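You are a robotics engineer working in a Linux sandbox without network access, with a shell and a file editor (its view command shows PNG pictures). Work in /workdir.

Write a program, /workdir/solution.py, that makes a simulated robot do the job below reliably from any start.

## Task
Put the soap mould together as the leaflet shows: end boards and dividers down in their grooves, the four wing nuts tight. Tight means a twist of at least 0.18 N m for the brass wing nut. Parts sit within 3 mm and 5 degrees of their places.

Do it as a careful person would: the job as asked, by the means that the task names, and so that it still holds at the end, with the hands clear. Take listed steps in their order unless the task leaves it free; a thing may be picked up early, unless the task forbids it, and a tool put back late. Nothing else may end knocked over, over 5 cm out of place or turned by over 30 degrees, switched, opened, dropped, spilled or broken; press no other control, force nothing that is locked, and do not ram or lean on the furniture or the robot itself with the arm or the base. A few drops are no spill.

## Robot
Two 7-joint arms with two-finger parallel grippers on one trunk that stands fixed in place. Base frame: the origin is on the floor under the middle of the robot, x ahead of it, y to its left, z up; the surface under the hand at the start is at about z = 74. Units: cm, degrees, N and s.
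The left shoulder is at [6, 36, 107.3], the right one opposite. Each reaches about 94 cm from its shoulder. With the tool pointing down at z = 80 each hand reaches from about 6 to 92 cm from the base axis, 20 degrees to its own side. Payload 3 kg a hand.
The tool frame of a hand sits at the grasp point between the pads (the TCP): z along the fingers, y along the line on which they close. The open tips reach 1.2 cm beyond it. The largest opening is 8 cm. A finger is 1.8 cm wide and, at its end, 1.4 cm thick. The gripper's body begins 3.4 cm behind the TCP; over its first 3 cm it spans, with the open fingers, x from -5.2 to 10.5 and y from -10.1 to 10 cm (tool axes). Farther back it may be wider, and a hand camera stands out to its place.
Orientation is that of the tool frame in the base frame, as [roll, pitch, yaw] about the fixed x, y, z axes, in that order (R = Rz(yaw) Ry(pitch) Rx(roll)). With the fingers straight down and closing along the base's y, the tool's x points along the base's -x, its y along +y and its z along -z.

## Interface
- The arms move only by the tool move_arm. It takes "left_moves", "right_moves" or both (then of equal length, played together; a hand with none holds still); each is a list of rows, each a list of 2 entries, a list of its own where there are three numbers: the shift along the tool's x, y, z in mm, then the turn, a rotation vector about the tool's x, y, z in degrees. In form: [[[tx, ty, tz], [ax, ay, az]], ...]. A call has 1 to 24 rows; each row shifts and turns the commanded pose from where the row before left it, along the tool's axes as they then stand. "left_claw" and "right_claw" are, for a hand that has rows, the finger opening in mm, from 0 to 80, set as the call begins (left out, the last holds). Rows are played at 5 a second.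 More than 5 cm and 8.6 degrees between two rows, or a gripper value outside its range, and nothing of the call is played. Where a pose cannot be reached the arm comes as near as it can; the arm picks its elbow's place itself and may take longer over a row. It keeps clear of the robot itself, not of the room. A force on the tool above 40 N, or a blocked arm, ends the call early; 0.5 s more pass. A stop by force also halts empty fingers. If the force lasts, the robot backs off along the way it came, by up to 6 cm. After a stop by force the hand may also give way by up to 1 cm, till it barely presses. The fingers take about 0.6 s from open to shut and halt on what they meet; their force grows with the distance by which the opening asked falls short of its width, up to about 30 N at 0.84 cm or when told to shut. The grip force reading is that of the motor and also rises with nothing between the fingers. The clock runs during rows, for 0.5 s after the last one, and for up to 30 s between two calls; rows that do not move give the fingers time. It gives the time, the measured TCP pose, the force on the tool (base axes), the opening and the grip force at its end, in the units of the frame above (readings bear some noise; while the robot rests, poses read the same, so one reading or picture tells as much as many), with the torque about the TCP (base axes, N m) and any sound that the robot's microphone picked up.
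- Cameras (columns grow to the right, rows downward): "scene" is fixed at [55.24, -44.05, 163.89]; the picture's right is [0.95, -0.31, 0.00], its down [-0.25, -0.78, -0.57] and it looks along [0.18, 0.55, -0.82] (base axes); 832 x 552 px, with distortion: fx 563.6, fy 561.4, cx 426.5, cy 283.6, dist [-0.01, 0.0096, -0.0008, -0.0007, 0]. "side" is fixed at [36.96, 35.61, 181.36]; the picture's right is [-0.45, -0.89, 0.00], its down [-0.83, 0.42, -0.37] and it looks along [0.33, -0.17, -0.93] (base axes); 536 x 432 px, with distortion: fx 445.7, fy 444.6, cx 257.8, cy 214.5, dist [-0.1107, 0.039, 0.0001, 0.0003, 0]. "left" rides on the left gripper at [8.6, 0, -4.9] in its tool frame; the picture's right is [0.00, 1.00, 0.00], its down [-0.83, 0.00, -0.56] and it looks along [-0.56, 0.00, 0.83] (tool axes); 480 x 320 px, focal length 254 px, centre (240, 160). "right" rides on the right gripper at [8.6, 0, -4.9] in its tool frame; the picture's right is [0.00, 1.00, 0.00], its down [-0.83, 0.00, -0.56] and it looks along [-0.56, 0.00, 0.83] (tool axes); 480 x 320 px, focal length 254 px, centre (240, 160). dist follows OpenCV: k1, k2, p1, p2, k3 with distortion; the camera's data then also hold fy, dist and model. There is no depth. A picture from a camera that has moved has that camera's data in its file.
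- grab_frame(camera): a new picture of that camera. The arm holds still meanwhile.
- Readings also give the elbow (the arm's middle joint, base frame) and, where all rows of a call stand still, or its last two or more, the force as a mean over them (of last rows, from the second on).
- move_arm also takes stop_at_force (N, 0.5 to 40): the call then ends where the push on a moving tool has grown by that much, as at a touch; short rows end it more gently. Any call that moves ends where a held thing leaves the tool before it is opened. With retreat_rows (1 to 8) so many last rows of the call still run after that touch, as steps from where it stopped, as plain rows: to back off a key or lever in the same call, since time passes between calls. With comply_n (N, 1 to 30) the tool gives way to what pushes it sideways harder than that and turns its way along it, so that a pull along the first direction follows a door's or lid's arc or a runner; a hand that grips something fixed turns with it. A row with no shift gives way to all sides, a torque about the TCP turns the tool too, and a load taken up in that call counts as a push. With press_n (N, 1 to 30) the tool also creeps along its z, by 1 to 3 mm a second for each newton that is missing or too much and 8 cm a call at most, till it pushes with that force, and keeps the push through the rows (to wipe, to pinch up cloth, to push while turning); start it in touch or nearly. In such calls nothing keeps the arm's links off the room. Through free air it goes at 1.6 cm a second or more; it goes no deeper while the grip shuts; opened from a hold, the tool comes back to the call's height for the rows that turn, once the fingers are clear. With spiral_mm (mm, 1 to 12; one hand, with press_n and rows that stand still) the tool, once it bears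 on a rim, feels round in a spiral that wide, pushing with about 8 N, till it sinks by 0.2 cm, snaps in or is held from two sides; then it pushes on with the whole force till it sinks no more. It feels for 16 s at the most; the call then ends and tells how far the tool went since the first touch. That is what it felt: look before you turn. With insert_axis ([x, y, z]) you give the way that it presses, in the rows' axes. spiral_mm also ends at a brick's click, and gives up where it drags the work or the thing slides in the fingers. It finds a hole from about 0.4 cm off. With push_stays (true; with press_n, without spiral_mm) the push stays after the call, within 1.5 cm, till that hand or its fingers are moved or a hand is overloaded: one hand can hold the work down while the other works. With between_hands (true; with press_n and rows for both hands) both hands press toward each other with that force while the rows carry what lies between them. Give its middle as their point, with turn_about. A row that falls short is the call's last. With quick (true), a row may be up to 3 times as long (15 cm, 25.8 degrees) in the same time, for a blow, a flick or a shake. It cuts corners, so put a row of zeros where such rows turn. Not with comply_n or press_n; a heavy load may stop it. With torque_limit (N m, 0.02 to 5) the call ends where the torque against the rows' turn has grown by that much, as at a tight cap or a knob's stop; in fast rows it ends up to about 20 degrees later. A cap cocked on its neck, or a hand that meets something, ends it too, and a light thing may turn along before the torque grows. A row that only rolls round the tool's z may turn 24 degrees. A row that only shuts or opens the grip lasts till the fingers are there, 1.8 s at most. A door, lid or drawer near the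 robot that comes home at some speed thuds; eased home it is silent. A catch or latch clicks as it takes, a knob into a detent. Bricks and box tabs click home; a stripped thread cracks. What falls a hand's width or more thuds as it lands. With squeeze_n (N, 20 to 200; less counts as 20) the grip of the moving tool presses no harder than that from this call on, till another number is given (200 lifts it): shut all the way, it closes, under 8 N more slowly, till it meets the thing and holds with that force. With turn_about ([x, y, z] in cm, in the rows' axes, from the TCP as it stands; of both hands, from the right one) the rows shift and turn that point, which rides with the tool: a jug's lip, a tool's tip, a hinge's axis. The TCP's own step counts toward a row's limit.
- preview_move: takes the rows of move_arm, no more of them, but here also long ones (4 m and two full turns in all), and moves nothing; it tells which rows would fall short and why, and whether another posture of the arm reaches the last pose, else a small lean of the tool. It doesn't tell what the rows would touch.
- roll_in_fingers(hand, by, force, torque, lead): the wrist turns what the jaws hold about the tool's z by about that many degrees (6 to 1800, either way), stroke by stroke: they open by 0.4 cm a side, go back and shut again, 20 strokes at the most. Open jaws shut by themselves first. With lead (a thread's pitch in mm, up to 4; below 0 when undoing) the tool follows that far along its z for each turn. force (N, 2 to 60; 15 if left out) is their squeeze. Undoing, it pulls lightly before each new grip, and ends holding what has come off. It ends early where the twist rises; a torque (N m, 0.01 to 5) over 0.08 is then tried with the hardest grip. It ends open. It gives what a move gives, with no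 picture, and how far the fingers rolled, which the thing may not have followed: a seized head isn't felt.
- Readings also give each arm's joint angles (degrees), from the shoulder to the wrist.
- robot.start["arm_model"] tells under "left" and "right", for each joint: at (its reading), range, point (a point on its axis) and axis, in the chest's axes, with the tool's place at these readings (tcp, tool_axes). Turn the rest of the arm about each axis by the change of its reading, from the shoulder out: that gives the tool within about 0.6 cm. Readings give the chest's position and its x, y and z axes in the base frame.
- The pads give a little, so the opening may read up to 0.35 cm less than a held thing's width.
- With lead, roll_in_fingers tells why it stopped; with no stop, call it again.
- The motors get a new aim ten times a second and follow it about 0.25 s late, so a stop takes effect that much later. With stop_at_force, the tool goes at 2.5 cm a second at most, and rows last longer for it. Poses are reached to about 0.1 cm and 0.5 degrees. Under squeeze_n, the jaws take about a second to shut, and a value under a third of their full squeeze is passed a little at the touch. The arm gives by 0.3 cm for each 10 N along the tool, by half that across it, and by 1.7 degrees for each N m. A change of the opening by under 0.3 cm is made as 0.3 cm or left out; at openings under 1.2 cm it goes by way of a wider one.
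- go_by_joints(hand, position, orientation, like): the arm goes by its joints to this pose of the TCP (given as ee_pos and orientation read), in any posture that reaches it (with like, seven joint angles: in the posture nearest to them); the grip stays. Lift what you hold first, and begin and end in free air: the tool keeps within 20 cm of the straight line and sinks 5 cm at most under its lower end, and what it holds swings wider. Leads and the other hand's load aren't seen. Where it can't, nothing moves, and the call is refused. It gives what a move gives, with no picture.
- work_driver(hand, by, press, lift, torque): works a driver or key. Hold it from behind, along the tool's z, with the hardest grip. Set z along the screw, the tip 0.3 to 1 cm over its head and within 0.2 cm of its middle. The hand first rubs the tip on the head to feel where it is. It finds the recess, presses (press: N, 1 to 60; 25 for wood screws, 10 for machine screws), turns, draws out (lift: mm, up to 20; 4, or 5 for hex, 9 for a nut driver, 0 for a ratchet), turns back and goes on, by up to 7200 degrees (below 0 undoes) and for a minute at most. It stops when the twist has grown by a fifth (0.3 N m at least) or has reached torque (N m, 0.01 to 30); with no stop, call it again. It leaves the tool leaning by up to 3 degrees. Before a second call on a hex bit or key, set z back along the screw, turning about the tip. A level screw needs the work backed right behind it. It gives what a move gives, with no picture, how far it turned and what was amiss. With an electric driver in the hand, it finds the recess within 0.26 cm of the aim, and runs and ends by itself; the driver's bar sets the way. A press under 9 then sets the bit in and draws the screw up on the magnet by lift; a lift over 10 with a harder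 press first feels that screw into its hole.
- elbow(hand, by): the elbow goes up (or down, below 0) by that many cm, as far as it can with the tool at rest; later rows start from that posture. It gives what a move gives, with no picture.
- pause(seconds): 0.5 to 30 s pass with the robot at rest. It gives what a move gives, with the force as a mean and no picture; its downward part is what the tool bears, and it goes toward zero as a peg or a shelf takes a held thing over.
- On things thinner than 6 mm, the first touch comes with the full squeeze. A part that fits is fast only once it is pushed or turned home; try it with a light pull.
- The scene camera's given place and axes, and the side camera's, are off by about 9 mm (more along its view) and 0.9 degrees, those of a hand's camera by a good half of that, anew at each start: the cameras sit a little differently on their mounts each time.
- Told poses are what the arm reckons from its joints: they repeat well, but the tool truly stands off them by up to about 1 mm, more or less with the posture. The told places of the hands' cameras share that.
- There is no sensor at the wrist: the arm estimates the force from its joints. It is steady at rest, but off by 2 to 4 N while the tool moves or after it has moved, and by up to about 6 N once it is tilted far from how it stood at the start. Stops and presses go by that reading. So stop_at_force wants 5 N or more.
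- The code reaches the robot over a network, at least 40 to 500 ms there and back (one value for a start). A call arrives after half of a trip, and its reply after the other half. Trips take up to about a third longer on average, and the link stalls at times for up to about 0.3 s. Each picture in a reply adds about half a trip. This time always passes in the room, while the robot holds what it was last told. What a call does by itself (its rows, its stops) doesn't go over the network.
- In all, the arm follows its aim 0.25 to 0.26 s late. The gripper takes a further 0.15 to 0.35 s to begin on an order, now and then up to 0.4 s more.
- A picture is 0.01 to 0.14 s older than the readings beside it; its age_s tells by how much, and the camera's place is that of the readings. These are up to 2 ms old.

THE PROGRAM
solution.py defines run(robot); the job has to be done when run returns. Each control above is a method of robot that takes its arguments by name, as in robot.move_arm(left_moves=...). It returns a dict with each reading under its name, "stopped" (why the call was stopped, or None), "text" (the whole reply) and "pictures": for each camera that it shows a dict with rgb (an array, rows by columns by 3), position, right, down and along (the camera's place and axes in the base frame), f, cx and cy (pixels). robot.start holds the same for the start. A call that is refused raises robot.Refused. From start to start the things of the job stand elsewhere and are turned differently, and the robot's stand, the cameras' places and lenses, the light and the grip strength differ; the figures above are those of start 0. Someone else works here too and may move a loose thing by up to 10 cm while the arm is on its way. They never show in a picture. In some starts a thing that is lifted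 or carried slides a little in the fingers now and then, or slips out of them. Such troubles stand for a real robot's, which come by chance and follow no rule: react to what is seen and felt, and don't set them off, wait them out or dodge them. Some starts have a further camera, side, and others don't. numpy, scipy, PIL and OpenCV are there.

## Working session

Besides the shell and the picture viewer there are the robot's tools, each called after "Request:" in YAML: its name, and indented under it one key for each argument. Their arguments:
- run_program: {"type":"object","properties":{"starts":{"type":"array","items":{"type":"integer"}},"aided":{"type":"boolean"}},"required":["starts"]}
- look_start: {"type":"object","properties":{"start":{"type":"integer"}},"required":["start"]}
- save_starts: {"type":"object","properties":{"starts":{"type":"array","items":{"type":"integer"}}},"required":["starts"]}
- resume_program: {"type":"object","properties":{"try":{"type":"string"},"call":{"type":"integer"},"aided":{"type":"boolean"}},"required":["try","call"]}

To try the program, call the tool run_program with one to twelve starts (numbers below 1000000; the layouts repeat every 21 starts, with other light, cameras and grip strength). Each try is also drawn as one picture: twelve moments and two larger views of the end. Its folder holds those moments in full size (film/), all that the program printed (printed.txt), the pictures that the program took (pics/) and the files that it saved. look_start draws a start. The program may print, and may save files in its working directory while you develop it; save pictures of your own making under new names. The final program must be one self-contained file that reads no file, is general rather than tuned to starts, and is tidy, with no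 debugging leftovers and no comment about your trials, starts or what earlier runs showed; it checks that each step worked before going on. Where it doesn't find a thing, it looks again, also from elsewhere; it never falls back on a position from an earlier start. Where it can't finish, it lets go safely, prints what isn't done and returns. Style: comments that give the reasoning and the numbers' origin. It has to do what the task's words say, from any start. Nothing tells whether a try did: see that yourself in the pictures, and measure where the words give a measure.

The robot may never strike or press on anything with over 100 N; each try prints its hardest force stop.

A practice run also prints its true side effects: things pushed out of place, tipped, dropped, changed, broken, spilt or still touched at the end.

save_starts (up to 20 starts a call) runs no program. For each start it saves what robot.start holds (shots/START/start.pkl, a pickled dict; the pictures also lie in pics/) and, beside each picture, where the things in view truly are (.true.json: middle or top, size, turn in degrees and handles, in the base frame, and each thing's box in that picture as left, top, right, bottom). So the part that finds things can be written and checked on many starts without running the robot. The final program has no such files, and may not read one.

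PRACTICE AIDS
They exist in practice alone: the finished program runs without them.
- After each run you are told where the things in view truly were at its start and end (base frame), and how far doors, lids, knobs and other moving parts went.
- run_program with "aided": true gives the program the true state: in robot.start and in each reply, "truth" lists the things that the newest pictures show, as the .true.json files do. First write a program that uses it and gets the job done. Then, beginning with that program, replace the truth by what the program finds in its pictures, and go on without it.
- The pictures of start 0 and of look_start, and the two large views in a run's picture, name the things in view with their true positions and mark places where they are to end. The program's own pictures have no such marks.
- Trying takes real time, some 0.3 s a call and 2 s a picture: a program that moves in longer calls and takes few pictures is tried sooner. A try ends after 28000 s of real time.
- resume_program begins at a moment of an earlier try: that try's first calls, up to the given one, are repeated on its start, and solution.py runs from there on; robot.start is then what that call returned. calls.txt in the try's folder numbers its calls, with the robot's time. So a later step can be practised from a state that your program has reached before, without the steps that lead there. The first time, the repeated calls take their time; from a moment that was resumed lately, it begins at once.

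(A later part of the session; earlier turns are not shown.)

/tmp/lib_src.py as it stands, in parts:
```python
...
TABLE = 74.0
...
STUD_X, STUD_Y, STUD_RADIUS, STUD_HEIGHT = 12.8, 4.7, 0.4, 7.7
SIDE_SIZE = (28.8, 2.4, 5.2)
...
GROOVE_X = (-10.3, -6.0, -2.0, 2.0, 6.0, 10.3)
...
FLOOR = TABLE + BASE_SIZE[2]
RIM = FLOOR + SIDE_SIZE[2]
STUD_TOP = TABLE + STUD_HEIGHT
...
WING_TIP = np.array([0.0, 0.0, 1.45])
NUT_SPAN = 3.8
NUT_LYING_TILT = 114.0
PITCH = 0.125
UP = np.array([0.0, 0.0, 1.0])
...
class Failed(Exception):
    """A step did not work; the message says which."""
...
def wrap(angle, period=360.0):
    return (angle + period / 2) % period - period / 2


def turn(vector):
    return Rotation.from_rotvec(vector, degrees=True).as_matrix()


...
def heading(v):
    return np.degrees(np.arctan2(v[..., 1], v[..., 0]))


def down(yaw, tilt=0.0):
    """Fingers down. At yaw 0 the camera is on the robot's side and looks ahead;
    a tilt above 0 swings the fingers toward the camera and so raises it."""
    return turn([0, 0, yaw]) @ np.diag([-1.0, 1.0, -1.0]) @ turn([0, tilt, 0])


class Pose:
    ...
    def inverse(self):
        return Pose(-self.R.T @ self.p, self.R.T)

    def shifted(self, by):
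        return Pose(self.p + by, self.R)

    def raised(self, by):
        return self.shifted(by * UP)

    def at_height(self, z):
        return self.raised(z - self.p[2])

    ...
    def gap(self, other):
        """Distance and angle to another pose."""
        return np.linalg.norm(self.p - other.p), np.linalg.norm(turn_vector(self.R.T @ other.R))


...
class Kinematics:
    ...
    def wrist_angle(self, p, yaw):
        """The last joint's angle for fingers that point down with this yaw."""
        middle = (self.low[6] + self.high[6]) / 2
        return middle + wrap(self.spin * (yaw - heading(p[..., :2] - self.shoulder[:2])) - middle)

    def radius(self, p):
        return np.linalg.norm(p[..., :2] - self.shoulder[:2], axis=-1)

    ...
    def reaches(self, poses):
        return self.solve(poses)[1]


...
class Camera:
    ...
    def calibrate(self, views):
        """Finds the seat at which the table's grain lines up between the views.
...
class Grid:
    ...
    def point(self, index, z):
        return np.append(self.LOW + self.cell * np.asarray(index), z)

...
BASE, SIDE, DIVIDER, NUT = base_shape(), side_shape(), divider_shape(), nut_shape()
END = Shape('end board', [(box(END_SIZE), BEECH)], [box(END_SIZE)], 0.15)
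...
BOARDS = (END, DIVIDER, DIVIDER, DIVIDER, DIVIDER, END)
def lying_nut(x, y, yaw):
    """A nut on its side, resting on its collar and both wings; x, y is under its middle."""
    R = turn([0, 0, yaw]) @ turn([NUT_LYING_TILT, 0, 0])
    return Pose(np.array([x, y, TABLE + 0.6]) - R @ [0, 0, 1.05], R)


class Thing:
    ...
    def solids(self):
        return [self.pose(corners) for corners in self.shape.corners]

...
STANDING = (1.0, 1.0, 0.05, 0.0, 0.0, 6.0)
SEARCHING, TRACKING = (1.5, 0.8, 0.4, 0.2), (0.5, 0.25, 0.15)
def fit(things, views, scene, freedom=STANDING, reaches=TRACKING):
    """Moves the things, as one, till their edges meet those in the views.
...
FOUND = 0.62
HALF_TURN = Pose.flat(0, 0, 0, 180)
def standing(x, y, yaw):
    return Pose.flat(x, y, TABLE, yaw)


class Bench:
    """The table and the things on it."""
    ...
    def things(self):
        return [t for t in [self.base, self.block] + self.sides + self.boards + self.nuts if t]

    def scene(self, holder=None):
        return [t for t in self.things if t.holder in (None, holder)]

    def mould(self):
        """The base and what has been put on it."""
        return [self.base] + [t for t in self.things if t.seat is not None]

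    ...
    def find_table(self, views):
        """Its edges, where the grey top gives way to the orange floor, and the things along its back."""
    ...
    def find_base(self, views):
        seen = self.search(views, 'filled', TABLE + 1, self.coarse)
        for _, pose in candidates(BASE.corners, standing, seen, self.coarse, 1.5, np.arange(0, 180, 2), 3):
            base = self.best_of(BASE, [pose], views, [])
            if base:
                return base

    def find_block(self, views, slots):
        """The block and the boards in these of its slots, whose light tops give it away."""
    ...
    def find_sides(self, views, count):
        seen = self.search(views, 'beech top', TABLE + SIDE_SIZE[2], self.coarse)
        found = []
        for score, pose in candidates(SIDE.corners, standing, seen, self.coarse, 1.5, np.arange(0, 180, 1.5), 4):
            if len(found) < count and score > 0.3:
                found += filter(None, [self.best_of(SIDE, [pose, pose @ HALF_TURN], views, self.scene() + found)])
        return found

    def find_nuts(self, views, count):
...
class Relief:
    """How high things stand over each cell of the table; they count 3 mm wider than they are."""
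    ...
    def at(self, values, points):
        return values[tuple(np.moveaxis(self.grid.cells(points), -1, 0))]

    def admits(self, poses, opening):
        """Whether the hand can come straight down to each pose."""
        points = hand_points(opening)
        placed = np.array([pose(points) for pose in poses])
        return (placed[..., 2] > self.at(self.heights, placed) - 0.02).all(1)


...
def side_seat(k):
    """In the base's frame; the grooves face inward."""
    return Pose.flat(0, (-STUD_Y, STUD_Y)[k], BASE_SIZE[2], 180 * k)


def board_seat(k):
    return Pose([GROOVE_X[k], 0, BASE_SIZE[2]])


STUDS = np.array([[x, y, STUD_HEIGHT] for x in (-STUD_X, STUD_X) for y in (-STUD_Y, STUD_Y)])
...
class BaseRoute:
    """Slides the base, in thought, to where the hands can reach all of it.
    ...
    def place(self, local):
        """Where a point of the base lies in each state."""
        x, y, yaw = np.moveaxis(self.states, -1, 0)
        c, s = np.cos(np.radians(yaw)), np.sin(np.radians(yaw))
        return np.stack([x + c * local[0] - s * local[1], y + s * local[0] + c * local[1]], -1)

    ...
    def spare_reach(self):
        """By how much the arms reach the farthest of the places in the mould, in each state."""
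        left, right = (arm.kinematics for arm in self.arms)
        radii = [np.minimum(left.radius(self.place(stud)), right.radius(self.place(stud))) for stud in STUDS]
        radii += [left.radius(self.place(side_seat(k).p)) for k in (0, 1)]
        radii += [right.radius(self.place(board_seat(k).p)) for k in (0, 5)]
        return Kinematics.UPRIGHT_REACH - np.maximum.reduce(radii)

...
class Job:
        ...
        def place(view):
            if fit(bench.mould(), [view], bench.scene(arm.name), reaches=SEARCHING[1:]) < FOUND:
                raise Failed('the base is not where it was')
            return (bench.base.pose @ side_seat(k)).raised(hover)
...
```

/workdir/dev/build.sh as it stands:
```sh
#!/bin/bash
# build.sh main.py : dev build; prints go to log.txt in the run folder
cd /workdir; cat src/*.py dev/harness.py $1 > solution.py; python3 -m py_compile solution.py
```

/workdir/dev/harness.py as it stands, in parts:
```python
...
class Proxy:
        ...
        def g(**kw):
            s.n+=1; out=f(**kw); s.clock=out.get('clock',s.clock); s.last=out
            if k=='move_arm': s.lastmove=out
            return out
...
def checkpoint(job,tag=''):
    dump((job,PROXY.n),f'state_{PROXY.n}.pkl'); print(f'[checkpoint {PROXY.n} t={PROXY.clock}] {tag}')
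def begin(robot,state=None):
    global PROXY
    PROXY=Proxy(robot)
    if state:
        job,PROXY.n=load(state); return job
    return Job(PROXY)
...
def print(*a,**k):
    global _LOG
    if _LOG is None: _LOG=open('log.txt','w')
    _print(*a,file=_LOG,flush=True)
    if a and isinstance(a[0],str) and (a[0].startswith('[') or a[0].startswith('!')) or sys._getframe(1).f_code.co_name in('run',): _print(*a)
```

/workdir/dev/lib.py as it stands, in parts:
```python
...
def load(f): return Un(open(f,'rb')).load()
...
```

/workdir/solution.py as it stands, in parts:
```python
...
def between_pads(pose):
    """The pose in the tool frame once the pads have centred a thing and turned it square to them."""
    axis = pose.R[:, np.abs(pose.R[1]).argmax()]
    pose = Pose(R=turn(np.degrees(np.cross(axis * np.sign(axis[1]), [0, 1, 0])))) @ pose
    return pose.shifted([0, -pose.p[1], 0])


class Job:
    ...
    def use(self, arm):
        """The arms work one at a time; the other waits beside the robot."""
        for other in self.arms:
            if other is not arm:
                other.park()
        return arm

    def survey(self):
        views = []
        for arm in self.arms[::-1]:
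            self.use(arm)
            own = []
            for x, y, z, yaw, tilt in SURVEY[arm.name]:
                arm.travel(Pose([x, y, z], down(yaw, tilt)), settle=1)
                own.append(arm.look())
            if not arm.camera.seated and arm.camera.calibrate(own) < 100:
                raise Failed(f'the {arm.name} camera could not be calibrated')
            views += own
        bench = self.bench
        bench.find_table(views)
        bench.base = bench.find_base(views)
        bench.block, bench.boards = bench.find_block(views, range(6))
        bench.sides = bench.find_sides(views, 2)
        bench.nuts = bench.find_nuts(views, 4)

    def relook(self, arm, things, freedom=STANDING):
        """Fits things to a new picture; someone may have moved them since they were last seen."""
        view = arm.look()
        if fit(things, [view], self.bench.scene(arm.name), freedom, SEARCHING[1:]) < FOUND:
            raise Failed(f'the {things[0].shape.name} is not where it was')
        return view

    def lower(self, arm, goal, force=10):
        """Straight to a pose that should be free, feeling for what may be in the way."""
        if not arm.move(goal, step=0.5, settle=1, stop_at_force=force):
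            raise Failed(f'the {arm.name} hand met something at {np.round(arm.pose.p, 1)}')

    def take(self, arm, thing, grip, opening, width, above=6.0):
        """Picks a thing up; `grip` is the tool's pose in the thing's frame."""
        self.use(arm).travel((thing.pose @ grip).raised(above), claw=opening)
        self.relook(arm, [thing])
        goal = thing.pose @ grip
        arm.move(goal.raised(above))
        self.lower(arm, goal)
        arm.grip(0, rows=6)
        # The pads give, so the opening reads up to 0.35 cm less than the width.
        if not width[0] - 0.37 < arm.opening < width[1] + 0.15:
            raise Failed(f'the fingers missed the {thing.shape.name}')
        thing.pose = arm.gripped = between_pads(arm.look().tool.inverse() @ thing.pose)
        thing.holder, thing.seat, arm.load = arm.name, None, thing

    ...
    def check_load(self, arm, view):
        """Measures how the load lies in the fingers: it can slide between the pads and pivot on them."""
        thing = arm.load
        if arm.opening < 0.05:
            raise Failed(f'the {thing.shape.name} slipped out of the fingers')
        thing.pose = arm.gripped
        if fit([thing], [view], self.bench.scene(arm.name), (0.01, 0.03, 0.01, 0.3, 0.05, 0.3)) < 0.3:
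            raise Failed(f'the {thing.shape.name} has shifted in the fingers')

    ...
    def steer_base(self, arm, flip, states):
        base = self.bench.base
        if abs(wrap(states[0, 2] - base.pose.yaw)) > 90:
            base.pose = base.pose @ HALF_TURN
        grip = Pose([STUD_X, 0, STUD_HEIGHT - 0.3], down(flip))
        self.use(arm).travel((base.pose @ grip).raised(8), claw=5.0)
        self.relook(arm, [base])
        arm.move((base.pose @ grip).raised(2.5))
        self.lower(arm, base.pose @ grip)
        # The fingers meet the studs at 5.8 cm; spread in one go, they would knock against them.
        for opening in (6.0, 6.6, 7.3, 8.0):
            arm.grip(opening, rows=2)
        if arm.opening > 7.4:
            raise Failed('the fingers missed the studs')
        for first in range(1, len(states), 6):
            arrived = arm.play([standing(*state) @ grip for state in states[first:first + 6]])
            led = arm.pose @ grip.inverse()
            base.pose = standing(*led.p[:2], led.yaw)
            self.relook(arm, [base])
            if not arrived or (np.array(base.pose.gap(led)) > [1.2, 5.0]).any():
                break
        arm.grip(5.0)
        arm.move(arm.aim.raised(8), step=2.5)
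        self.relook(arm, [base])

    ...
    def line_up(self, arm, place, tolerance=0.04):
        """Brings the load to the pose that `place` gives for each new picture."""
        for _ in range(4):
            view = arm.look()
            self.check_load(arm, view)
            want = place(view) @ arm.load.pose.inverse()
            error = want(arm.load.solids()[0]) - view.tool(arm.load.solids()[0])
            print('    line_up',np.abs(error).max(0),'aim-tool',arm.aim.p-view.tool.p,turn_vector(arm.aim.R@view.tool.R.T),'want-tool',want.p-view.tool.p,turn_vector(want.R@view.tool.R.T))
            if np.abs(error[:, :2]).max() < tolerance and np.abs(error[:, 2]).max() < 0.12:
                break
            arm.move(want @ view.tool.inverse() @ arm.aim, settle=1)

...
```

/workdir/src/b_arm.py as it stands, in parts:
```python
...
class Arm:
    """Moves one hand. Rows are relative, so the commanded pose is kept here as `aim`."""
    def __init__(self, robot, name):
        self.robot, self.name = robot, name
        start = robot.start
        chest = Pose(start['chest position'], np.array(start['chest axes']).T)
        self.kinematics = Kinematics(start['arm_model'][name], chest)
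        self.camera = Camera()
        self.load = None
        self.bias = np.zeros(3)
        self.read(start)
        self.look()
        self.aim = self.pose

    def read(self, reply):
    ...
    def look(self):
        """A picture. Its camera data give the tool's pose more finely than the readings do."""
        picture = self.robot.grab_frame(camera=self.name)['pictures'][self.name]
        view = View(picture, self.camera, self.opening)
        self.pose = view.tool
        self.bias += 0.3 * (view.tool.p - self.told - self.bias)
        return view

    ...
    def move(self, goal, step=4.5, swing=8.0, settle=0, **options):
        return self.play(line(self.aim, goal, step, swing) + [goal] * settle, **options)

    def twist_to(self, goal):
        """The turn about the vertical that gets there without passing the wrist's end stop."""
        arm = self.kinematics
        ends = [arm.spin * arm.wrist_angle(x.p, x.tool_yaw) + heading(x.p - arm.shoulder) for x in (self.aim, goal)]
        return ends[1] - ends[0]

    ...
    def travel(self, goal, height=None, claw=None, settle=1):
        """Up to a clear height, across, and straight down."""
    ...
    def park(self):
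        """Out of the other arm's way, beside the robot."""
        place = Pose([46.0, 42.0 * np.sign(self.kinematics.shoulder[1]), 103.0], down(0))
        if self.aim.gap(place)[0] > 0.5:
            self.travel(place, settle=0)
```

View /tmp/s.png

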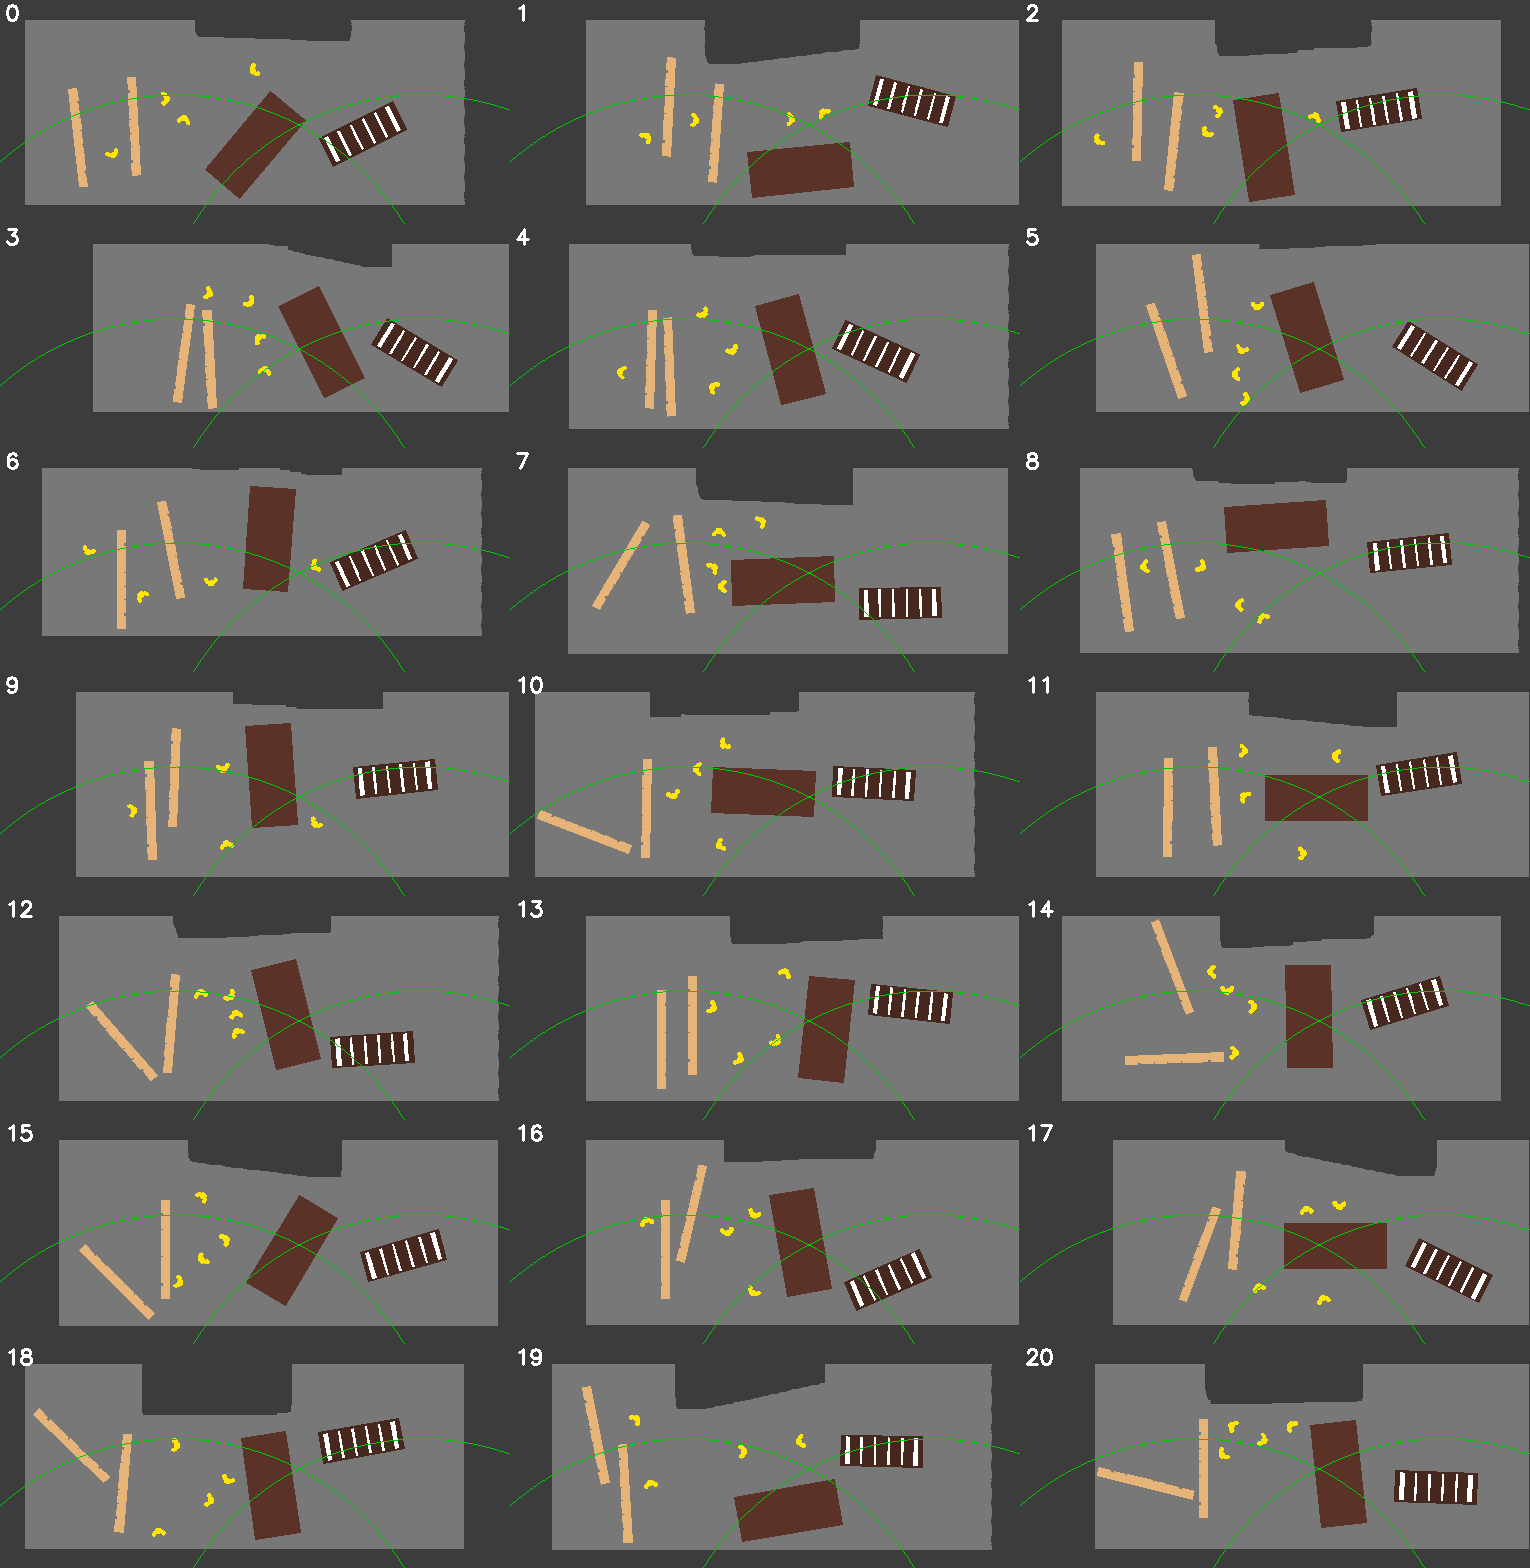

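```bash
cd /workdir && cat > src/h_job.py <<'EOF'


# ---------------------------------------------------------------- handling
def between_pads(pose):
    """The pose in the tool frame once the pads have centred a thing and turned it square to them."""
    axis = pose.R[:, np.abs(pose.R[1]).argmax()]
    pose = Pose(R=turn(np.degrees(np.cross(axis * np.sign(axis[1]), [0, 1, 0])))) @ pose
    return pose.shifted([0, -pose.p[1], 0])


def resting(shape, xy, R, level=TABLE):
    """The pose, turned by R, at which a shape's middle is over xy and its lowest point at that level."""
    lowest = (np.concatenate(shape.corners) @ R[2]).min()
    return Pose(np.append(xy - (R @ (shape.low + shape.high))[:2] / 2, level - lowest), R)


def skimming(point, yaw, tilt):
    """The tool's pose that has a low point between the pads, the fingertips 0.5 mm over the table."""
    R = down(yaw, tilt)
    height = TABLE + 0.05 - 1.25 * R[2, 2] + 0.9 * abs(R[2, 0])
    # The more the hand leans, the nearer the point has to be to the pads' lower corner.
    x = -0.6 * np.clip(tilt / 30, -1, 1)
    return Pose(point - R @ [x, 0, (point[2] - height - x * R[2, 0]) / R[2, 2]], R)


class Grip:
    """The tool's pose in a thing's frame, and the thing's width between the pads."""

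    def __init__(self, pose, width, play=0.6, spread=0.0):
        self.pose, self.width, self.spread = pose, width, spread
        # Under 1.2 cm the fingers go by way of a wider opening.
        self.opening = min(max(width + 2 * play, 1.4), 8.0)

    def holds(self, opening):
        """The pads give, so the opening reads up to 0.35 cm less than the width."""
        return max(self.width - 0.37 - self.spread, 0.1) < opening < self.width + 0.15 + self.spread


class Hands:
    """Takes, carries and sets down things."""

    def __init__(self, robot):
        self.arms = self.left, self.right = Arm(robot, 'left'), Arm(robot, 'right')
        self.bench = Bench()

    def use(self, arm):
        """The arms work one at a time; the other waits beside the robot."""
        for other in self.arms:
            if other is not arm:
                other.park()
        return arm

    @staticmethod
    def can_come_down(arm, relief, poses, opening):
        """For each pose, whether the arm reaches it and the hand has room on its way down to it."""
        able = relief.admits(poses, opening)
        for rise in (0.0, 9.0):
            if able.any():
                able[able] = arm.kinematics.reaches([pose.raised(rise) for pose in itertools.compress(poses, able)])
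        return able

    def choose(self, thing, grips, goals, arms):
        """The first grip, with an arm and a goal, that serves both to take the thing and to put it there."""
        relief = Relief(self.bench, [thing])
        for grip, arm in itertools.product(grips, arms):
            if self.can_come_down(arm, relief, [thing.pose @ grip.pose], grip.opening)[0]:
                for first in range(0, len(goals), 200):
                    some = goals[first:first + 200]
                    able = self.can_come_down(arm, relief, [goal @ grip.pose for goal in some], grip.opening)
                    if able.any():
                        return arm, grip, some[able.argmax()]
        return None

    def relook(self, arm, things, freedom=STANDING, view=None):
        """Fits things to a new picture; someone may have moved them since they were last seen."""
        view = view or arm.look()
        if fit(things, [view], self.bench.scene(arm.name), freedom, SEARCHING[1:]) < FOUND:
            raise Failed(f'the {things[0].shape.name} is not where it was')

    def lower(self, arm, goal):
        """Straight to a pose that should be free, feeling for what may be in the way."""
        if not arm.move(goal, step=0.5, settle=1, stop_at_force=10):
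            raise Failed(f'the {arm.name} hand met something at {np.round(arm.pose.p, 1)}')

    def take(self, arm, thing, grip):
        # From 6 cm up the camera sees the thing ahead of the fingers.
        self.use(arm).travel((thing.pose @ grip.pose).raised(6), claw=grip.opening)
        self.relook(arm, [thing])
        goal = thing.pose @ grip.pose
        arm.move(goal.raised(4))
        self.lower(arm, goal)
        if not grip.holds(arm.grip(0, rows=6)):
            raise Failed(f'the fingers missed the {thing.shape.name}')
        held = arm.look().tool.inverse() @ thing.pose
        thing.pose = arm.gripped = held if grip.spread else between_pads(held)
        thing.holder, thing.seat, arm.load, arm.hold = arm.name, None, thing, grip

    def release(self, arm):
        """Lets go and rises till the camera sees the thing."""
        thing = arm.load
        thing.pose = arm.look().tool @ thing.pose
        thing.holder = arm.load = None
        arm.grip(arm.hold.opening)
        arm.move(arm.aim.raised(7), step=2.0)

    def check_load(self, arm, view):
        """Measures how the load lies in the fingers: it can slide between the pads and pivot on them."""
        thing = arm.load
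        if not arm.hold.holds(arm.opening):
            raise Failed(f'the {thing.shape.name} slipped out of the fingers')
        thing.pose = arm.gripped
        fit([thing], [view], self.bench.scene(arm.name), (0.01, 0.03, 0.01, 0.3, 0.05, 0.3))

    def put_down(self, arm, goal):
        """Sets the load on the table."""
        arm.travel((goal @ arm.load.pose.inverse()).raised(2))
        self.check_load(arm, arm.look())
        self.lower(arm, goal @ arm.load.pose.inverse())
        self.release(arm)

    def line_up(self, arm, place):
        """Brings the load to the pose that `place` gives for each new picture."""
        for _ in range(4):
            view = arm.look()
            self.check_load(arm, view)
            want = place(view) @ arm.load.pose.inverse()
            corners = np.concatenate(arm.load.solids())
            error = np.abs(want(corners) - view.tool(corners)).max(0)
            print('    line_up', error)
            # The arm's own friction leaves about 0.5 mm.
            if (error < [0.07, 0.07, 0.12]).all():
                break
            arm.move(want @ view.tool.inverse() @ arm.aim, settle=1)
EOF
cat > src/i_job.py <<'EOF'


# ---------------------------------------------------------------- the job
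# x, y, z, yaw and tilt of the views. They differ in place, height and yaw, as the calibration needs.
SURVEY = {
    'left': [(60, 14, 108, 0, 8), (64, 36, 110, 0, 8), (60, 58, 108, 0, 8), (70, 50, 104, -90, 15),
             (68, 34, 102, -160, 20), (66, 26, 92, -160, 10), (66, 26, 92, -45, 0), (68, 24, 92, 70, 0),
             (68, 24, 103, 70, 10)],
    'right': [(62, -38, 108, 0, 8), (62, -14, 108, 0, 8), (68, -30, 104, 90, 15), (68, -14, 102, 170, 20),
              (66, -10, 92, 170, 10), (66, -10, 92, 60, 0), (68, -14, 92, -55, 0), (68, -16, 103, -55, 10)],
}
TILTS = (0, 5, -5, 10, -10, 15, 20, 25, 30)


def top_grips(shape):
    """Grips on the top of a standing part, the least leaning first."""
    # An end board is held high so that the fingers' links pass the divider next to it.
    depth, yaw, play = {SIDE: (0.7, 0, 0.6), END: (0.2, 90, 0.35), DIVIDER: (0.6, 90, 0.6)}[shape]
    return [Grip(Pose([0, 0, shape.high[2] - depth], down(yaw + flip, tilt)), 2 * shape.high[:2].min(), play)
            for tilt in TILTS for flip in (0, 180)]


# A nut on the ground is turned about its wing tips. The hand can lean from 30 degrees toward
# its camera to 52 away from it; a nut tips back onto its face from up to 43 degrees.
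NUT_PICK_TILT, NUT_PLACE_TILT = -30.0, 52.0
NUT_UPRIGHT_GRIPS = [Grip(Pose([0, 0, 1.8], down(yaw)), NUT_SPAN, 0.5) for yaw in (90, -90)]


def lying_grip(yaw, tilt):
    """Across a lying nut's wing tips (yaw 90 or -90), or from its face to its wings (0 or 180)."""
    nut = lying_nut(0, 0, 0)
    if yaw % 180:
        return Grip(nut.inverse() @ skimming(nut(WING_TIP), yaw, tilt), NUT_SPAN, 0.5)
    return Grip(nut.inverse() @ skimming(np.array([0, 0, TABLE + 0.5]), yaw, tilt), 1.9, 0.9, spread=0.7)


class Job(Hands):
    def survey(self):
        views = []
        for arm in self.arms[::-1]:
            self.use(arm)
            own = []
            for x, y, z, yaw, tilt in SURVEY[arm.name]:
                arm.travel(Pose([x, y, z], down(yaw, tilt)), settle=1)
                own.append(arm.look())
            if not arm.camera.seated and arm.camera.calibrate(own) < 100:
                raise Failed(f'the {arm.name} camera could not be calibrated')
            views += own
        bench = self.bench
        bench.find_table(views)
        bench.base = bench.find_base(views)
        bench.block, bench.boards = bench.find_block(views, range(6))
        bench.sides = bench.find_sides(views, 2)
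        bench.nuts = bench.find_nuts(views, 4)

    # ------------------------------------------------------------ the base
    def bring_base_near(self):
        bench = self.bench
        for attempt in range(8):
            route = BaseRoute(bench, self.arms, [bench.block] + bench.sides + bench.boards, bench.nuts)
            if route.spare_reach()[route.start] > (0.0 if attempt else 2.0):
                return
            plan = route.plan()
            (arm, flip, leg), states = plan
            self.steer_base(arm, flip, leg)

    def steer_base(self, arm, flip, states):
        base = self.bench.base
        if abs(wrap(states[0, 2] - base.pose.yaw)) > 90:
            base.pose = base.pose @ HALF_TURN
        grip = Pose([STUD_X, 0, STUD_HEIGHT - 0.3], down(flip))
        self.use(arm).travel((base.pose @ grip).raised(8), claw=5.0)
        self.relook(arm, [base])
        arm.move((base.pose @ grip).raised(2.5))
        self.lower(arm, base.pose @ grip)
        # The fingers meet the studs at 5.8 cm; spread in one go, they would knock against them.
        for opening in (6.0, 6.6, 7.3, 8.0):
            arm.grip(opening, rows=2)
        if arm.opening > 7.4:
            raise Failed('the fingers missed the studs')
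        for first in range(1, len(states), 6):
            arrived = arm.play([standing(*state) @ grip for state in states[first:first + 6]])
            led = arm.pose @ grip.inverse()
            base.pose = standing(*led.p[:2], led.yaw)
            self.relook(arm, [base])
            if not arrived or (np.array(base.pose.gap(led)) > [1.2, 5.0]).any():
                break
        arm.grip(5.0)
        arm.move(arm.aim.raised(8), step=2.5)
        self.relook(arm, [base])

    # ------------------------------------------------------------ sides and boards
    def mount_sides(self):
        bench = self.bench
        while loose := [side for side in bench.sides if side.seat is None]:
            free = sorted({0, 1} - {side.seat for side in bench.sides})
            plans = {(side, k): self.choose(side, top_grips(SIDE), [bench.base.pose @ side_seat(k)], self.arms)
                     for side in loose for k in free}

            def lean(pair):
                return np.linalg.norm(plans[pair][1].pose.tool_lean) if plans[pair] else 99
            # Which side goes where decides how far the hand has to lean.
            pairs = min((list(zip(loose, seats)) for seats in itertools.permutations(free)),
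                        key=lambda pairs: sum(map(lean, pairs)))
            side, k = min(pairs, key=lean)
            arm, grip, _ = plans[side, k]
            self.take(arm, side, grip)
            self.insert(arm, k, side_seat(k), STUD_TOP - FLOOR, lambda view: bench.base.pose @ side_seat(k))

    def insert_boards(self):
        bench = self.bench
        for shape in (END, DIVIDER):
            while loose := [b for b in bench.boards if b.shape is shape and b.seat is None]:
                k = min(k for k in range(6) if BOARDS[k] is shape and k not in [b.seat for b in bench.boards])
                goals = [bench.base.pose @ board_seat(k) @ way for way in (Pose(), HALF_TURN)]
                arm, grip, goal = self.choose(loose[0], top_grips(shape), goals, self.arms[::-1])
                seat = bench.base.pose.inverse() @ goal
                self.take(arm, loose[0], grip)
                self.insert(arm, k, seat, SIDE_SIZE[2], lambda view: self.between_grooves(arm, view, k) @ Pose(R=seat.R))

    def between_grooves(self, arm, view, k):
        """Where a board belongs, from its two grooves as they stand: the sides have play on the studs."""
        ends = []
        for side in sorted(self.bench.sides, key=lambda side: side.seat):
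            fit([side], [view], self.bench.scene(arm.name), (0.05, 0.05, 0.0, 0.0, 0.0, 0.15), (0.2, 0.15))
            ends.append(side.pose([GROOVE_X[k] * (1, -1)[side.seat], 0, 0]))
        return Pose(np.mean(ends, 0), turn([0, 0, heading(ends[1] - ends[0]) - 90]))

    def insert(self, arm, k, seat, depth, place):
        """Slides the load down its studs or grooves, which are `depth` long."""
        bench, thing = self.bench, arm.load
        arm.travel((bench.base.pose @ seat).raised(depth + 1.0) @ thing.pose.inverse())

        def over_seat(view):
            self.relook(arm, bench.mould(), view=view)
            return place(view).raised(depth + 0.3)
        self.line_up(arm, over_seat)
        top = arm.aim
        # If it catches, the arm gives: 3 mm too far make 6 N.
        arm.move(top.raised(-0.65), step=0.15, settle=1)
        if arm.look().tool.p[2] > top.p[2] - 0.5:
            arm.play([arm.aim], press_n=6, spiral_mm=3, insert_axis=(-arm.aim.R[2]).tolist())
            arm.aim = arm.pose
        arm.move(arm.aim.at_height(top.p[2] - depth - 0.45), step=0.4, settle=1, stop_at_force=8)
        self.release(arm)
        thing.seat = k
        self.relook(arm, [thing], (0.2, 0.2, 0.3, 0.5, 0.5, 1.0))

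    # ------------------------------------------------------------ nuts
    def spots(self, thing, arms, room=5.0):
        """Bare places on the table that these arms reach with ease, those near the mould first."""
        bench = self.bench
        xy = bench.fine.xy[::10, ::10].reshape(-1, 2)
        relief = Relief(bench, [thing])
        radii = np.array([arm.kinematics.radius(xy) for arm in arms])
        xy = xy[(relief.at(relief.room, xy) > room) & ((radii > 52) & (radii < 76)).any(0)]
        return xy[np.argsort(np.linalg.norm(xy - bench.base.pose.p[:2], axis=1))]

    def stand_up(self, nut, arms):
        """Turns a lying nut onto its face, where one of these arms can take it; False if no hand can."""
        R = turn([NUT_LYING_TILT + NUT_PICK_TILT - NUT_PLACE_TILT, 0, 0])
        goals = [resting(NUT, xy, turn([0, 0, yaw]) @ R) for xy in self.spots(nut, arms) for yaw in range(0, 360, 30)]
        plan = self.choose(nut, [lying_grip(90, NUT_PICK_TILT)], goals, self.arms)
        if not plan:
            return False
        arm, grip, goal = plan
        self.take(arm, nut, grip)
        self.put_down(arm, goal)
        nut.pose = standing(*nut.pose.p[:2], nut.pose.yaw)
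        return True

    def shift_nut(self, nut):
        """Lays a nut where it can be stood up from; False if no hand can."""
        relief, second = Relief(self.bench, [nut]), lying_grip(90, NUT_PICK_TILT)
        goals = [lying_nut(*xy, yaw) for xy in self.spots(nut, self.arms)[:150] for yaw in range(0, 360, 30)]
        able = [self.can_come_down(arm, relief, [goal @ second.pose for goal in goals], second.opening) for arm in self.arms]
        grips = [lying_grip(yaw + flip, tilt) for yaw in (90, 0) for tilt in (0, 10, -10, 20, -20, 30, 40) for flip in (0, 180)]
        plan = self.choose(nut, grips, list(itertools.compress(goals, np.any(able, 0))), self.arms)
        if not plan:
            return False
        arm, grip, goal = plan
        self.take(arm, nut, grip)
        self.put_down(arm, goal)
        return True

    def screw_on(self, arm, nut, k):
        bench, kinematics = self.bench, arm.kinematics
        grip = max(NUT_UPRIGHT_GRIPS, key=lambda g: -abs(kinematics.wrist_angle(nut.pose.p, (nut.pose @ g.pose).tool_yaw) + 45))
        self.take(arm, nut, grip)

        def over_stud(height, yaw):
            """The nut's pose there when the hand has this yaw."""
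            return Pose(bench.base.pose(STUDS[k]) + height * UP, turn([0, 0, yaw + (Pose(R=down(0)) @ nut.pose).yaw]))

        def seen_over_stud(view):
            self.relook(arm, bench.mould(), view=view)
            return over_stud(0.3, start)
        stud = bench.base.pose(STUDS[k])
        start = heading(stud - kinematics.shoulder) + max(kinematics.spin * np.array([kinematics.low[6], kinematics.high[6]])) - 4
        arm.travel(over_stud(1.0, start) @ nut.pose.inverse())
        self.line_up(arm, seen_over_stud)
        axis = bench.base.pose(STUDS[k])

        def stroke(angle, sink, step=8.0, **options):
            count = int(np.ceil(abs(angle) / step))
            turns = [Pose(axis - sink * t * UP, turn([0, 0, -angle * t])) @ Pose(-axis) for t in np.arange(1, count + 1) / count]
            return arm.play([x @ arm.aim for x in turns], **options)
        arm.move(arm.aim.raised(-0.65), step=0.15, settle=1)
        print('! pressed', arm.look().tool.p, arm.aim.p, arm.force, arm.torque)
        stroke(300, 0.1)
        print('! turned', arm.look().tool.p, arm.aim.p, arm.force, arm.torque)
        arm.move(Pose(np.append(axis[:2], arm.pose.p[2]), down(arm.aim.tool_yaw)))
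        for n in range(16):
            arm.grip(grip.opening)
            arm.roll(-180)
            arm.grip(0)
            t0 = arm.torque[2]
            ok = stroke(180, PITCH / 2, torque_limit=0.25)
            print('! stroke', n, arm.opening, arm.pose.p, arm.force, t0, arm.torque[2], arm.stopped)
            if not ok:
                break
        for n in range(3):
            stroke(4, 0, 2.0)
            print('! more', arm.look().tool.tool_yaw, arm.aim.tool_yaw, arm.opening, arm.force, arm.torque[2])
        arm.grip(grip.opening)
        print('! open', arm.force, arm.torque[2])
        arm.load = nut.holder = None
        arm.move(arm.aim.raised(7), step=2.0)
        nut.pose, nut.seat = over_stud(RIM - STUD_TOP, arm.aim.tool_yaw), k
        self.relook(arm, [nut], (0.1, 0.1, 0.3, 0, 0, 10))
EOF
python3 - <<'EOF'
def sub(p,a,b,n=1):
    s=open(p).read(); assert a in s,(p,a); open(p,'w').write(s.replace(a,b,n))
sub('/workdir/src/b_arm.py',"    def twist_to(self","""    def roll(self, angle):
        \"\"\"About the fingers' own axis, for which a row may be 24 degrees long.\"\"\"
        count = int(np.ceil(abs(angle) / 23))
        return self.play([self.aim @ Pose(R=turn([0, 0, angle * min(k + 1, count) / count])) for k in range(count + 1)])

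    def twist_to(self""")
sub('/workdir/src/b_arm.py',"        self.load = None\n","        self.load = self.hold = self.gripped = None\n")
EOF
cat > dev/x3.py <<'EOF'
def run(robot):
    job=begin(robot,'/workdir/runs/021_start20/state_225.pkl')
    b=job.bench
    try:
        k=int(np.argmin(job.left.kinematics.radius(b.base.pose(STUDS))))
        nut=min(b.nuts,key=lambda n:n.pose.p[0])
        if not job.stand_up(nut,[job.left]):
            print('shift',job.shift_nut(nut)); print('stand',job.stand_up(nut,[job.left]))
        checkpoint(job)
        job.screw_on(job.left,nut,k); checkpoint(job)
    except Exception: print(traceback.format_exc()[-500:])
EOF
dev/build.sh dev/x3.py
```

```text
(no output)
```

Request:
resume_program:
  try: "runs/021_start20"
  call: 225

```text
start 20: the program ran to its end; ended at 408 s after 2 calls; force stops 0; side effects: none; picture: runs/022_start20/film.png
truly, at the start (base frame, cm): mould base middle [73.9, -5.5, 77.8], turned 6.0 degrees; mould side middle [75.5, 34.1, 76.6], turned 0.0 degrees; mould side middle [71.2, 51.2, 76.6], turned -104.0 degrees; end board middle [70.3, -24.2, 77.4], turned -92.0 degrees; mould divider middle [70.1, -28.2, 78.3], turned -92.0 degrees; mould divider middle [70.0, -32.2, 78.3], turned -92.0 degrees; mould divider middle [69.9, -36.2, 78.3], turned -92.0 degrees; mould divider middle [69.8, -40.2, 78.3], turned -92.0 degrees; end board middle [69.7, -44.2, 77.4], turned -92.0 degrees; brass wing nut middle [84.0, 16.8, 74.6], turned 160.0 degrees; brass wing nut middle [88.0, 25.4, 74.6], turned -31.0 degrees; brass wing nut middle [88.0, 8.2, 74.6], turned -41.0 degrees; brass wing nut middle [79.8, 28.3, 74.6], turned 35.0 degrees; slotted block middle [70.0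, -34.2, 75.2], turned -92.0 degrees
truly, at the end (base frame, cm): mould base middle [67.8, -1.1, 77.8], turned -64.0 degrees; mould side middle [63.5, -3.1, 78.4], turned -64.0 degrees; mould side middle [72.1, 1.0, 78.4], turned 116.0 degrees; end board middle [63.3, 8.2, 78.4], turned -64.0 degrees; mould divider middle [70.2, -28.2, 78.3], turned -92.0 degrees; mould divider middle [67.2, 0.8, 80.6], turned -64.0 degrees; mould divider middle [68.8, -2.8, 79.3], turned -64.0 degrees; mould divider middle [70.5, -6.4, 79.3], turned -64.0 degrees; end board middle [72.3, -10.3, 78.4], turned -64.0 degrees; brass wing nut middle [84.0, 16.8, 74.6], turned 160.0 degrees; brass wing nut middle [88.0, 25.4, 74.6], turned -31.0 degrees; brass wing nut middle [88.0, 8.2, 74.6], turned -41.0 degrees; brass wing nut middle [79.8, 28.3, 74.6], turned 35.0 degrees; slotted block middle [70.0, -34.2, 75.2], turned -92.0 degrees
 1127, in take
    self.use(arm).travel((thing.pose @ grip.pose).raised(6), claw=grip.opening)
    ~~~~~~~~^^^^^
  File "solution.py", line 1090, in use
    other.park()
    ~~~~~~~~~~^^
  File "solution.py", line 309, in park
    self.travel(place, settle=0)
    ~~~~~~~~~~~^^^^^^^^^^^^^^^^^
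  File "solution.py", line 299, in travel
    raise Failed(f'the {self.name} arm did not get to {np.round(goal.p, 1)}: {self.stopped}')
<run_path>.Failed: the right arm did not get to [ 46. -42. 103.]: None
```

```bash
cd /workdir && ls src dev/x*.py && cat > dev/x3.py <<'EOF'
def run(robot):
    job=begin(robot,'/workdir/runs/016_start20/state_113.pkl')
    b=job.bench; b.base.pose=b.base.pose.at_height(74)
    try:
        job.insert_boards(); checkpoint(job)
        k=int(np.argmin(job.left.kinematics.radius(b.base.pose(STUDS))))
        nut=min(b.nuts,key=lambda n:n.pose.p[0])
        if not job.stand_up(nut,[job.left]):
            print('shift',job.shift_nut(nut)); print('stand',job.stand_up(nut,[job.left]))
        checkpoint(job)
        job.screw_on(job.left,nut,k); checkpoint(job)
    except Exception: print(traceback.format_exc()[-500:])
EOF
dev/build.sh dev/x3.py
```

```text
dev/x1.py
dev/x2.py
dev/x3.py

src:
a_core.py
b_arm.py
c_view.py
d_shapes.py
e_find.py
f_bench.py
g_plan.py
h_job.py
i_job.py
```

Request:
resume_program:
  try: "runs/016_start20"
  call: 113

```text
start 20: the program ran to its end; ended at 276 s after 43 calls; force stops 0; side effects: none; picture: runs/023_start20/film.png
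truly, at the start (base frame, cm): mould base middle [73.9, -5.5, 77.8], turned 6.0 degrees; mould side middle [75.5, 34.1, 76.6], turned 0.0 degrees; mould side middle [71.2, 51.2, 76.6], turned -104.0 degrees; end board middle [70.3, -24.2, 77.4], turned -92.0 degrees; mould divider middle [70.1, -28.2, 78.3], turned -92.0 degrees; mould divider middle [70.0, -32.2, 78.3], turned -92.0 degrees; mould divider middle [69.9, -36.2, 78.3], turned -92.0 degrees; mould divider middle [69.8, -40.2, 78.3], turned -92.0 degrees; end board middle [69.7, -44.2, 77.4], turned -92.0 degrees; brass wing nut middle [84.0, 16.8, 74.6], turned 160.0 degrees; brass wing nut middle [88.0, 25.4, 74.6], turned -31.0 degrees; brass wing nut middle [88.0, 8.2, 74.6], turned -41.0 degrees; brass wing nut middle [79.8, 28.3, 74.6], turned 35.0 degrees; slotted block middle [70.0, -34.2, 75.2], turned -92.0 degrees
truly, at the end (base frame, cm): mould base middle [67.9, -1.1, 77.8], turned -64.0 degrees; mould side middle [63.6, -3.2, 78.4], turned -64.0 degrees; mould side middle [72.1, 0.9, 78.4], turned 116.0 degrees; end board middle [63.4, 8.2, 78.4], turned -64.0 degrees; mould divider middle [70.1, -28.2, 78.3], turned -92.0 degrees; mould divider middle [70.0, -32.2, 78.3], turned -92.0 degrees; mould divider middle [69.9, -36.2, 78.3], turned -92.0 degrees; mould divider middle [69.6, -40.1, 78.3], turned -92.0 degrees; end board middle [72.4, -10.4, 78.4], turned -64.0 degrees; brass wing nut middle [84.0, 16.8, 74.6], turned 160.0 degrees; brass wing nut middle [88.0, 25.4, 74.6], turned -31.0 degrees; brass wing nut middle [88.0, 8.2, 74.6], turned -41.0 degrees; brass wing nut middle [79.8, 28.3, 74.6], turned 35.0 degrees; slotted block middle [70.0, -34.2, 75.2], turned -92.0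 degrees
py", line 1305, in insert
    arm.travel((bench.base.pose @ seat).raised(depth + 1.0) @ thing.pose.inverse())
    ~~~~~~~~~~^^^^^^^^^^^^^^^^^^^^^^^^^^^^^^^^^^^^^^^^^^^^^^^^^^^^^^^^^^^^^^^^^^^^^
  File "solution.py", line 299, in travel
    raise Failed(f'the {self.name} arm did not get to {np.round(goal.p, 1)}: {self.stopped}')
<run_path>.Failed: the right arm did not get to [70.3 -6.6 88.4]: stopped in row 4 (right hand): the held thing left the tool; the commanded pose is now the measured one
```

```bash
cd /workdir && cut -c1-200 runs/023_start20/log.txt | grep -v "fit side" | sed -n 26,50p; grep -n "left the tool" -r runs/*/log.txt | cut -c1-200; ls runs/023_start20/film
```

```text
    fit end board held share 1.00 [ 0.11 -0.01  5.  ] r[ 0.02 -0.23 89.93] d[ 0.   -0.01  0.  ] [ 0.16 -0.01 -0.07]
    fit base+3  share 0.88 [67.89 -1.12 74.  ] r[  0.     0.   115.66] d[ 0.05 -0.02  0.04] [ 0.    0.   -0.15]
    line_up [0.14 0.05 0.65]
141 t251.4 r move<line_up n2 p[63.33  8.14 86.2 ] e[-0.06 -0.01 -0.1 ] F[0.1 0.8 0.1] Tz-0.16 o0.91
    fit end board held share 1.00 [ 0.1  -0.01  5.  ] r[ 0.01 -0.22 89.96] d[ 0.   -0.01  0.  ] [ 0.14 -0.01 -0.04]
    fit base+3  share 0.88 [67.87 -1.11 74.  ] r[  0.    0.  115.7] d[-0.02  0.02 -0.  ] [0.   0.   0.04]
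    line_up [0.04 0.03 0.02]
143 t254.2 r move<insert n6 p[63.33  8.09 85.58] e[-0.06 -0.06 -0.08] F[0.2 1.  0.9] Tz-0.1 o0.91
145 t258.5 r move<insert n14 p[63.29  8.13 80.76] e[-0.1  -0.02  0.11] F[-1.1 -0.4  3.2] Tz-0.02 o0.91
147 t260.9 r grip<release n4 p[63.37  8.09 80.65] e[-0.02 -0.06 -0.01] F[-0.7 -0.1  1.2] Tz-0.14 o1.75
148 t262.6 r move<release n4 p[63.37  8.08 87.6 ] e[-0.02 -0.07 -0.06] F[ 0.  -0.6  0.4] Tz-0.35 o1.75
    fit end board  share 1.00 [63.43  8.19 75.71] r[ -0.13  -0.37 115.83] d[-0.01  0.04 -0.04] [ 0.1  -0.2  -0.11]
150 t266.7 r travel<take n12 p[ 69.69 -40.19  87.16] e[-0.2  -0.07 -0.  ] F[0.  0.5 0. ] Tz-0.05 o1.75
    fit divider  share 0.85 [ 69.84 -40.11  74.76] r[ 0.    0.   88.24] d[-0.06  0.   -0.01] [0.   0.   0.16]
152 t268.4 r move<take n1 p[ 69.68 -40.14  85.26] e[-0.15 -0.02  0.11] F[0.6 0.4 0.5] Tz-0.03 o1.75
153 t271.1 r move<lower n9 p[ 69.68 -40.16  81.18] e[-0.15 -0.04  0.03] F[-0.2  0.9  1.5] Tz0.07 o1.75
154 t273.4 r grip<take n6 p[ 69.68 -40.16  81.2 ] e[-0.15 -0.04  0.05] F[-0.2  1.1  1.4] Tz0.06 o0.42
156 t275.5 r travel<insert n15 p[ 69.65 -40.19  88.69] e[ -0.68 -33.61   0.27] F[-0.1 -0.1  0.5] Tz-0.02 o0.0 STOP stopped in row 4 (right hand): the held thing left the tool; the comma
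py", line 1305, in insert
    arm.travel((bench.base.pose @ seat).raised(depth + 1.0) @ thing.pose.inverse())
    ~~~~~~~~~~^^^^^^^^^^^^^^^^^^^^^^^^^^^^^^^^^^^^^^^^^^^^^^^^^^^^^^^^^^^^^^^^^^^^^
  File "solution.py", line 299, in travel
    raise Failed(f'the {self.name} arm did not get to {np.round(goal.p, 1)}: {self.stopped}')
<run_path>.Failed: the right arm did not get to [70.3 -6.6 88.4]: stopped in row 4 (right hand): the held thing left the tool; the commanded pose is now the measured one

runs/023_start20/log.txt:51:156 t275.5 r travel<insert n15 p[ 69.65 -40.19  88.69] e[ -0.68 -33.61   0.27] F[-0.1 -0.1  0.5] Tz-0.02 o0.0 STOP stopped in row 4 (right hand): the held thing left the to
runs/023_start20/log.txt:57:<run_path>.Failed: the right arm did not get to [70.3 -6.6 88.4]: stopped in row 4 (right hand): the held thing left the tool; the commanded pose is now the measured one
00_199s.png
01_210s.png
02_210s.png
03_222s.png
04_222s.png
05_233s.png
06_233s.png
07_249s.png
08_249s.png
09_263s.png
10_263s.png
11_276s.png
```

```bash
cd /workdir && sed -i 's/        job.insert_boards(); checkpoint(job)\n//; /job.insert_boards/d' dev/x3.py && dev/build.sh dev/x3.py
```

```text
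(no output)
```

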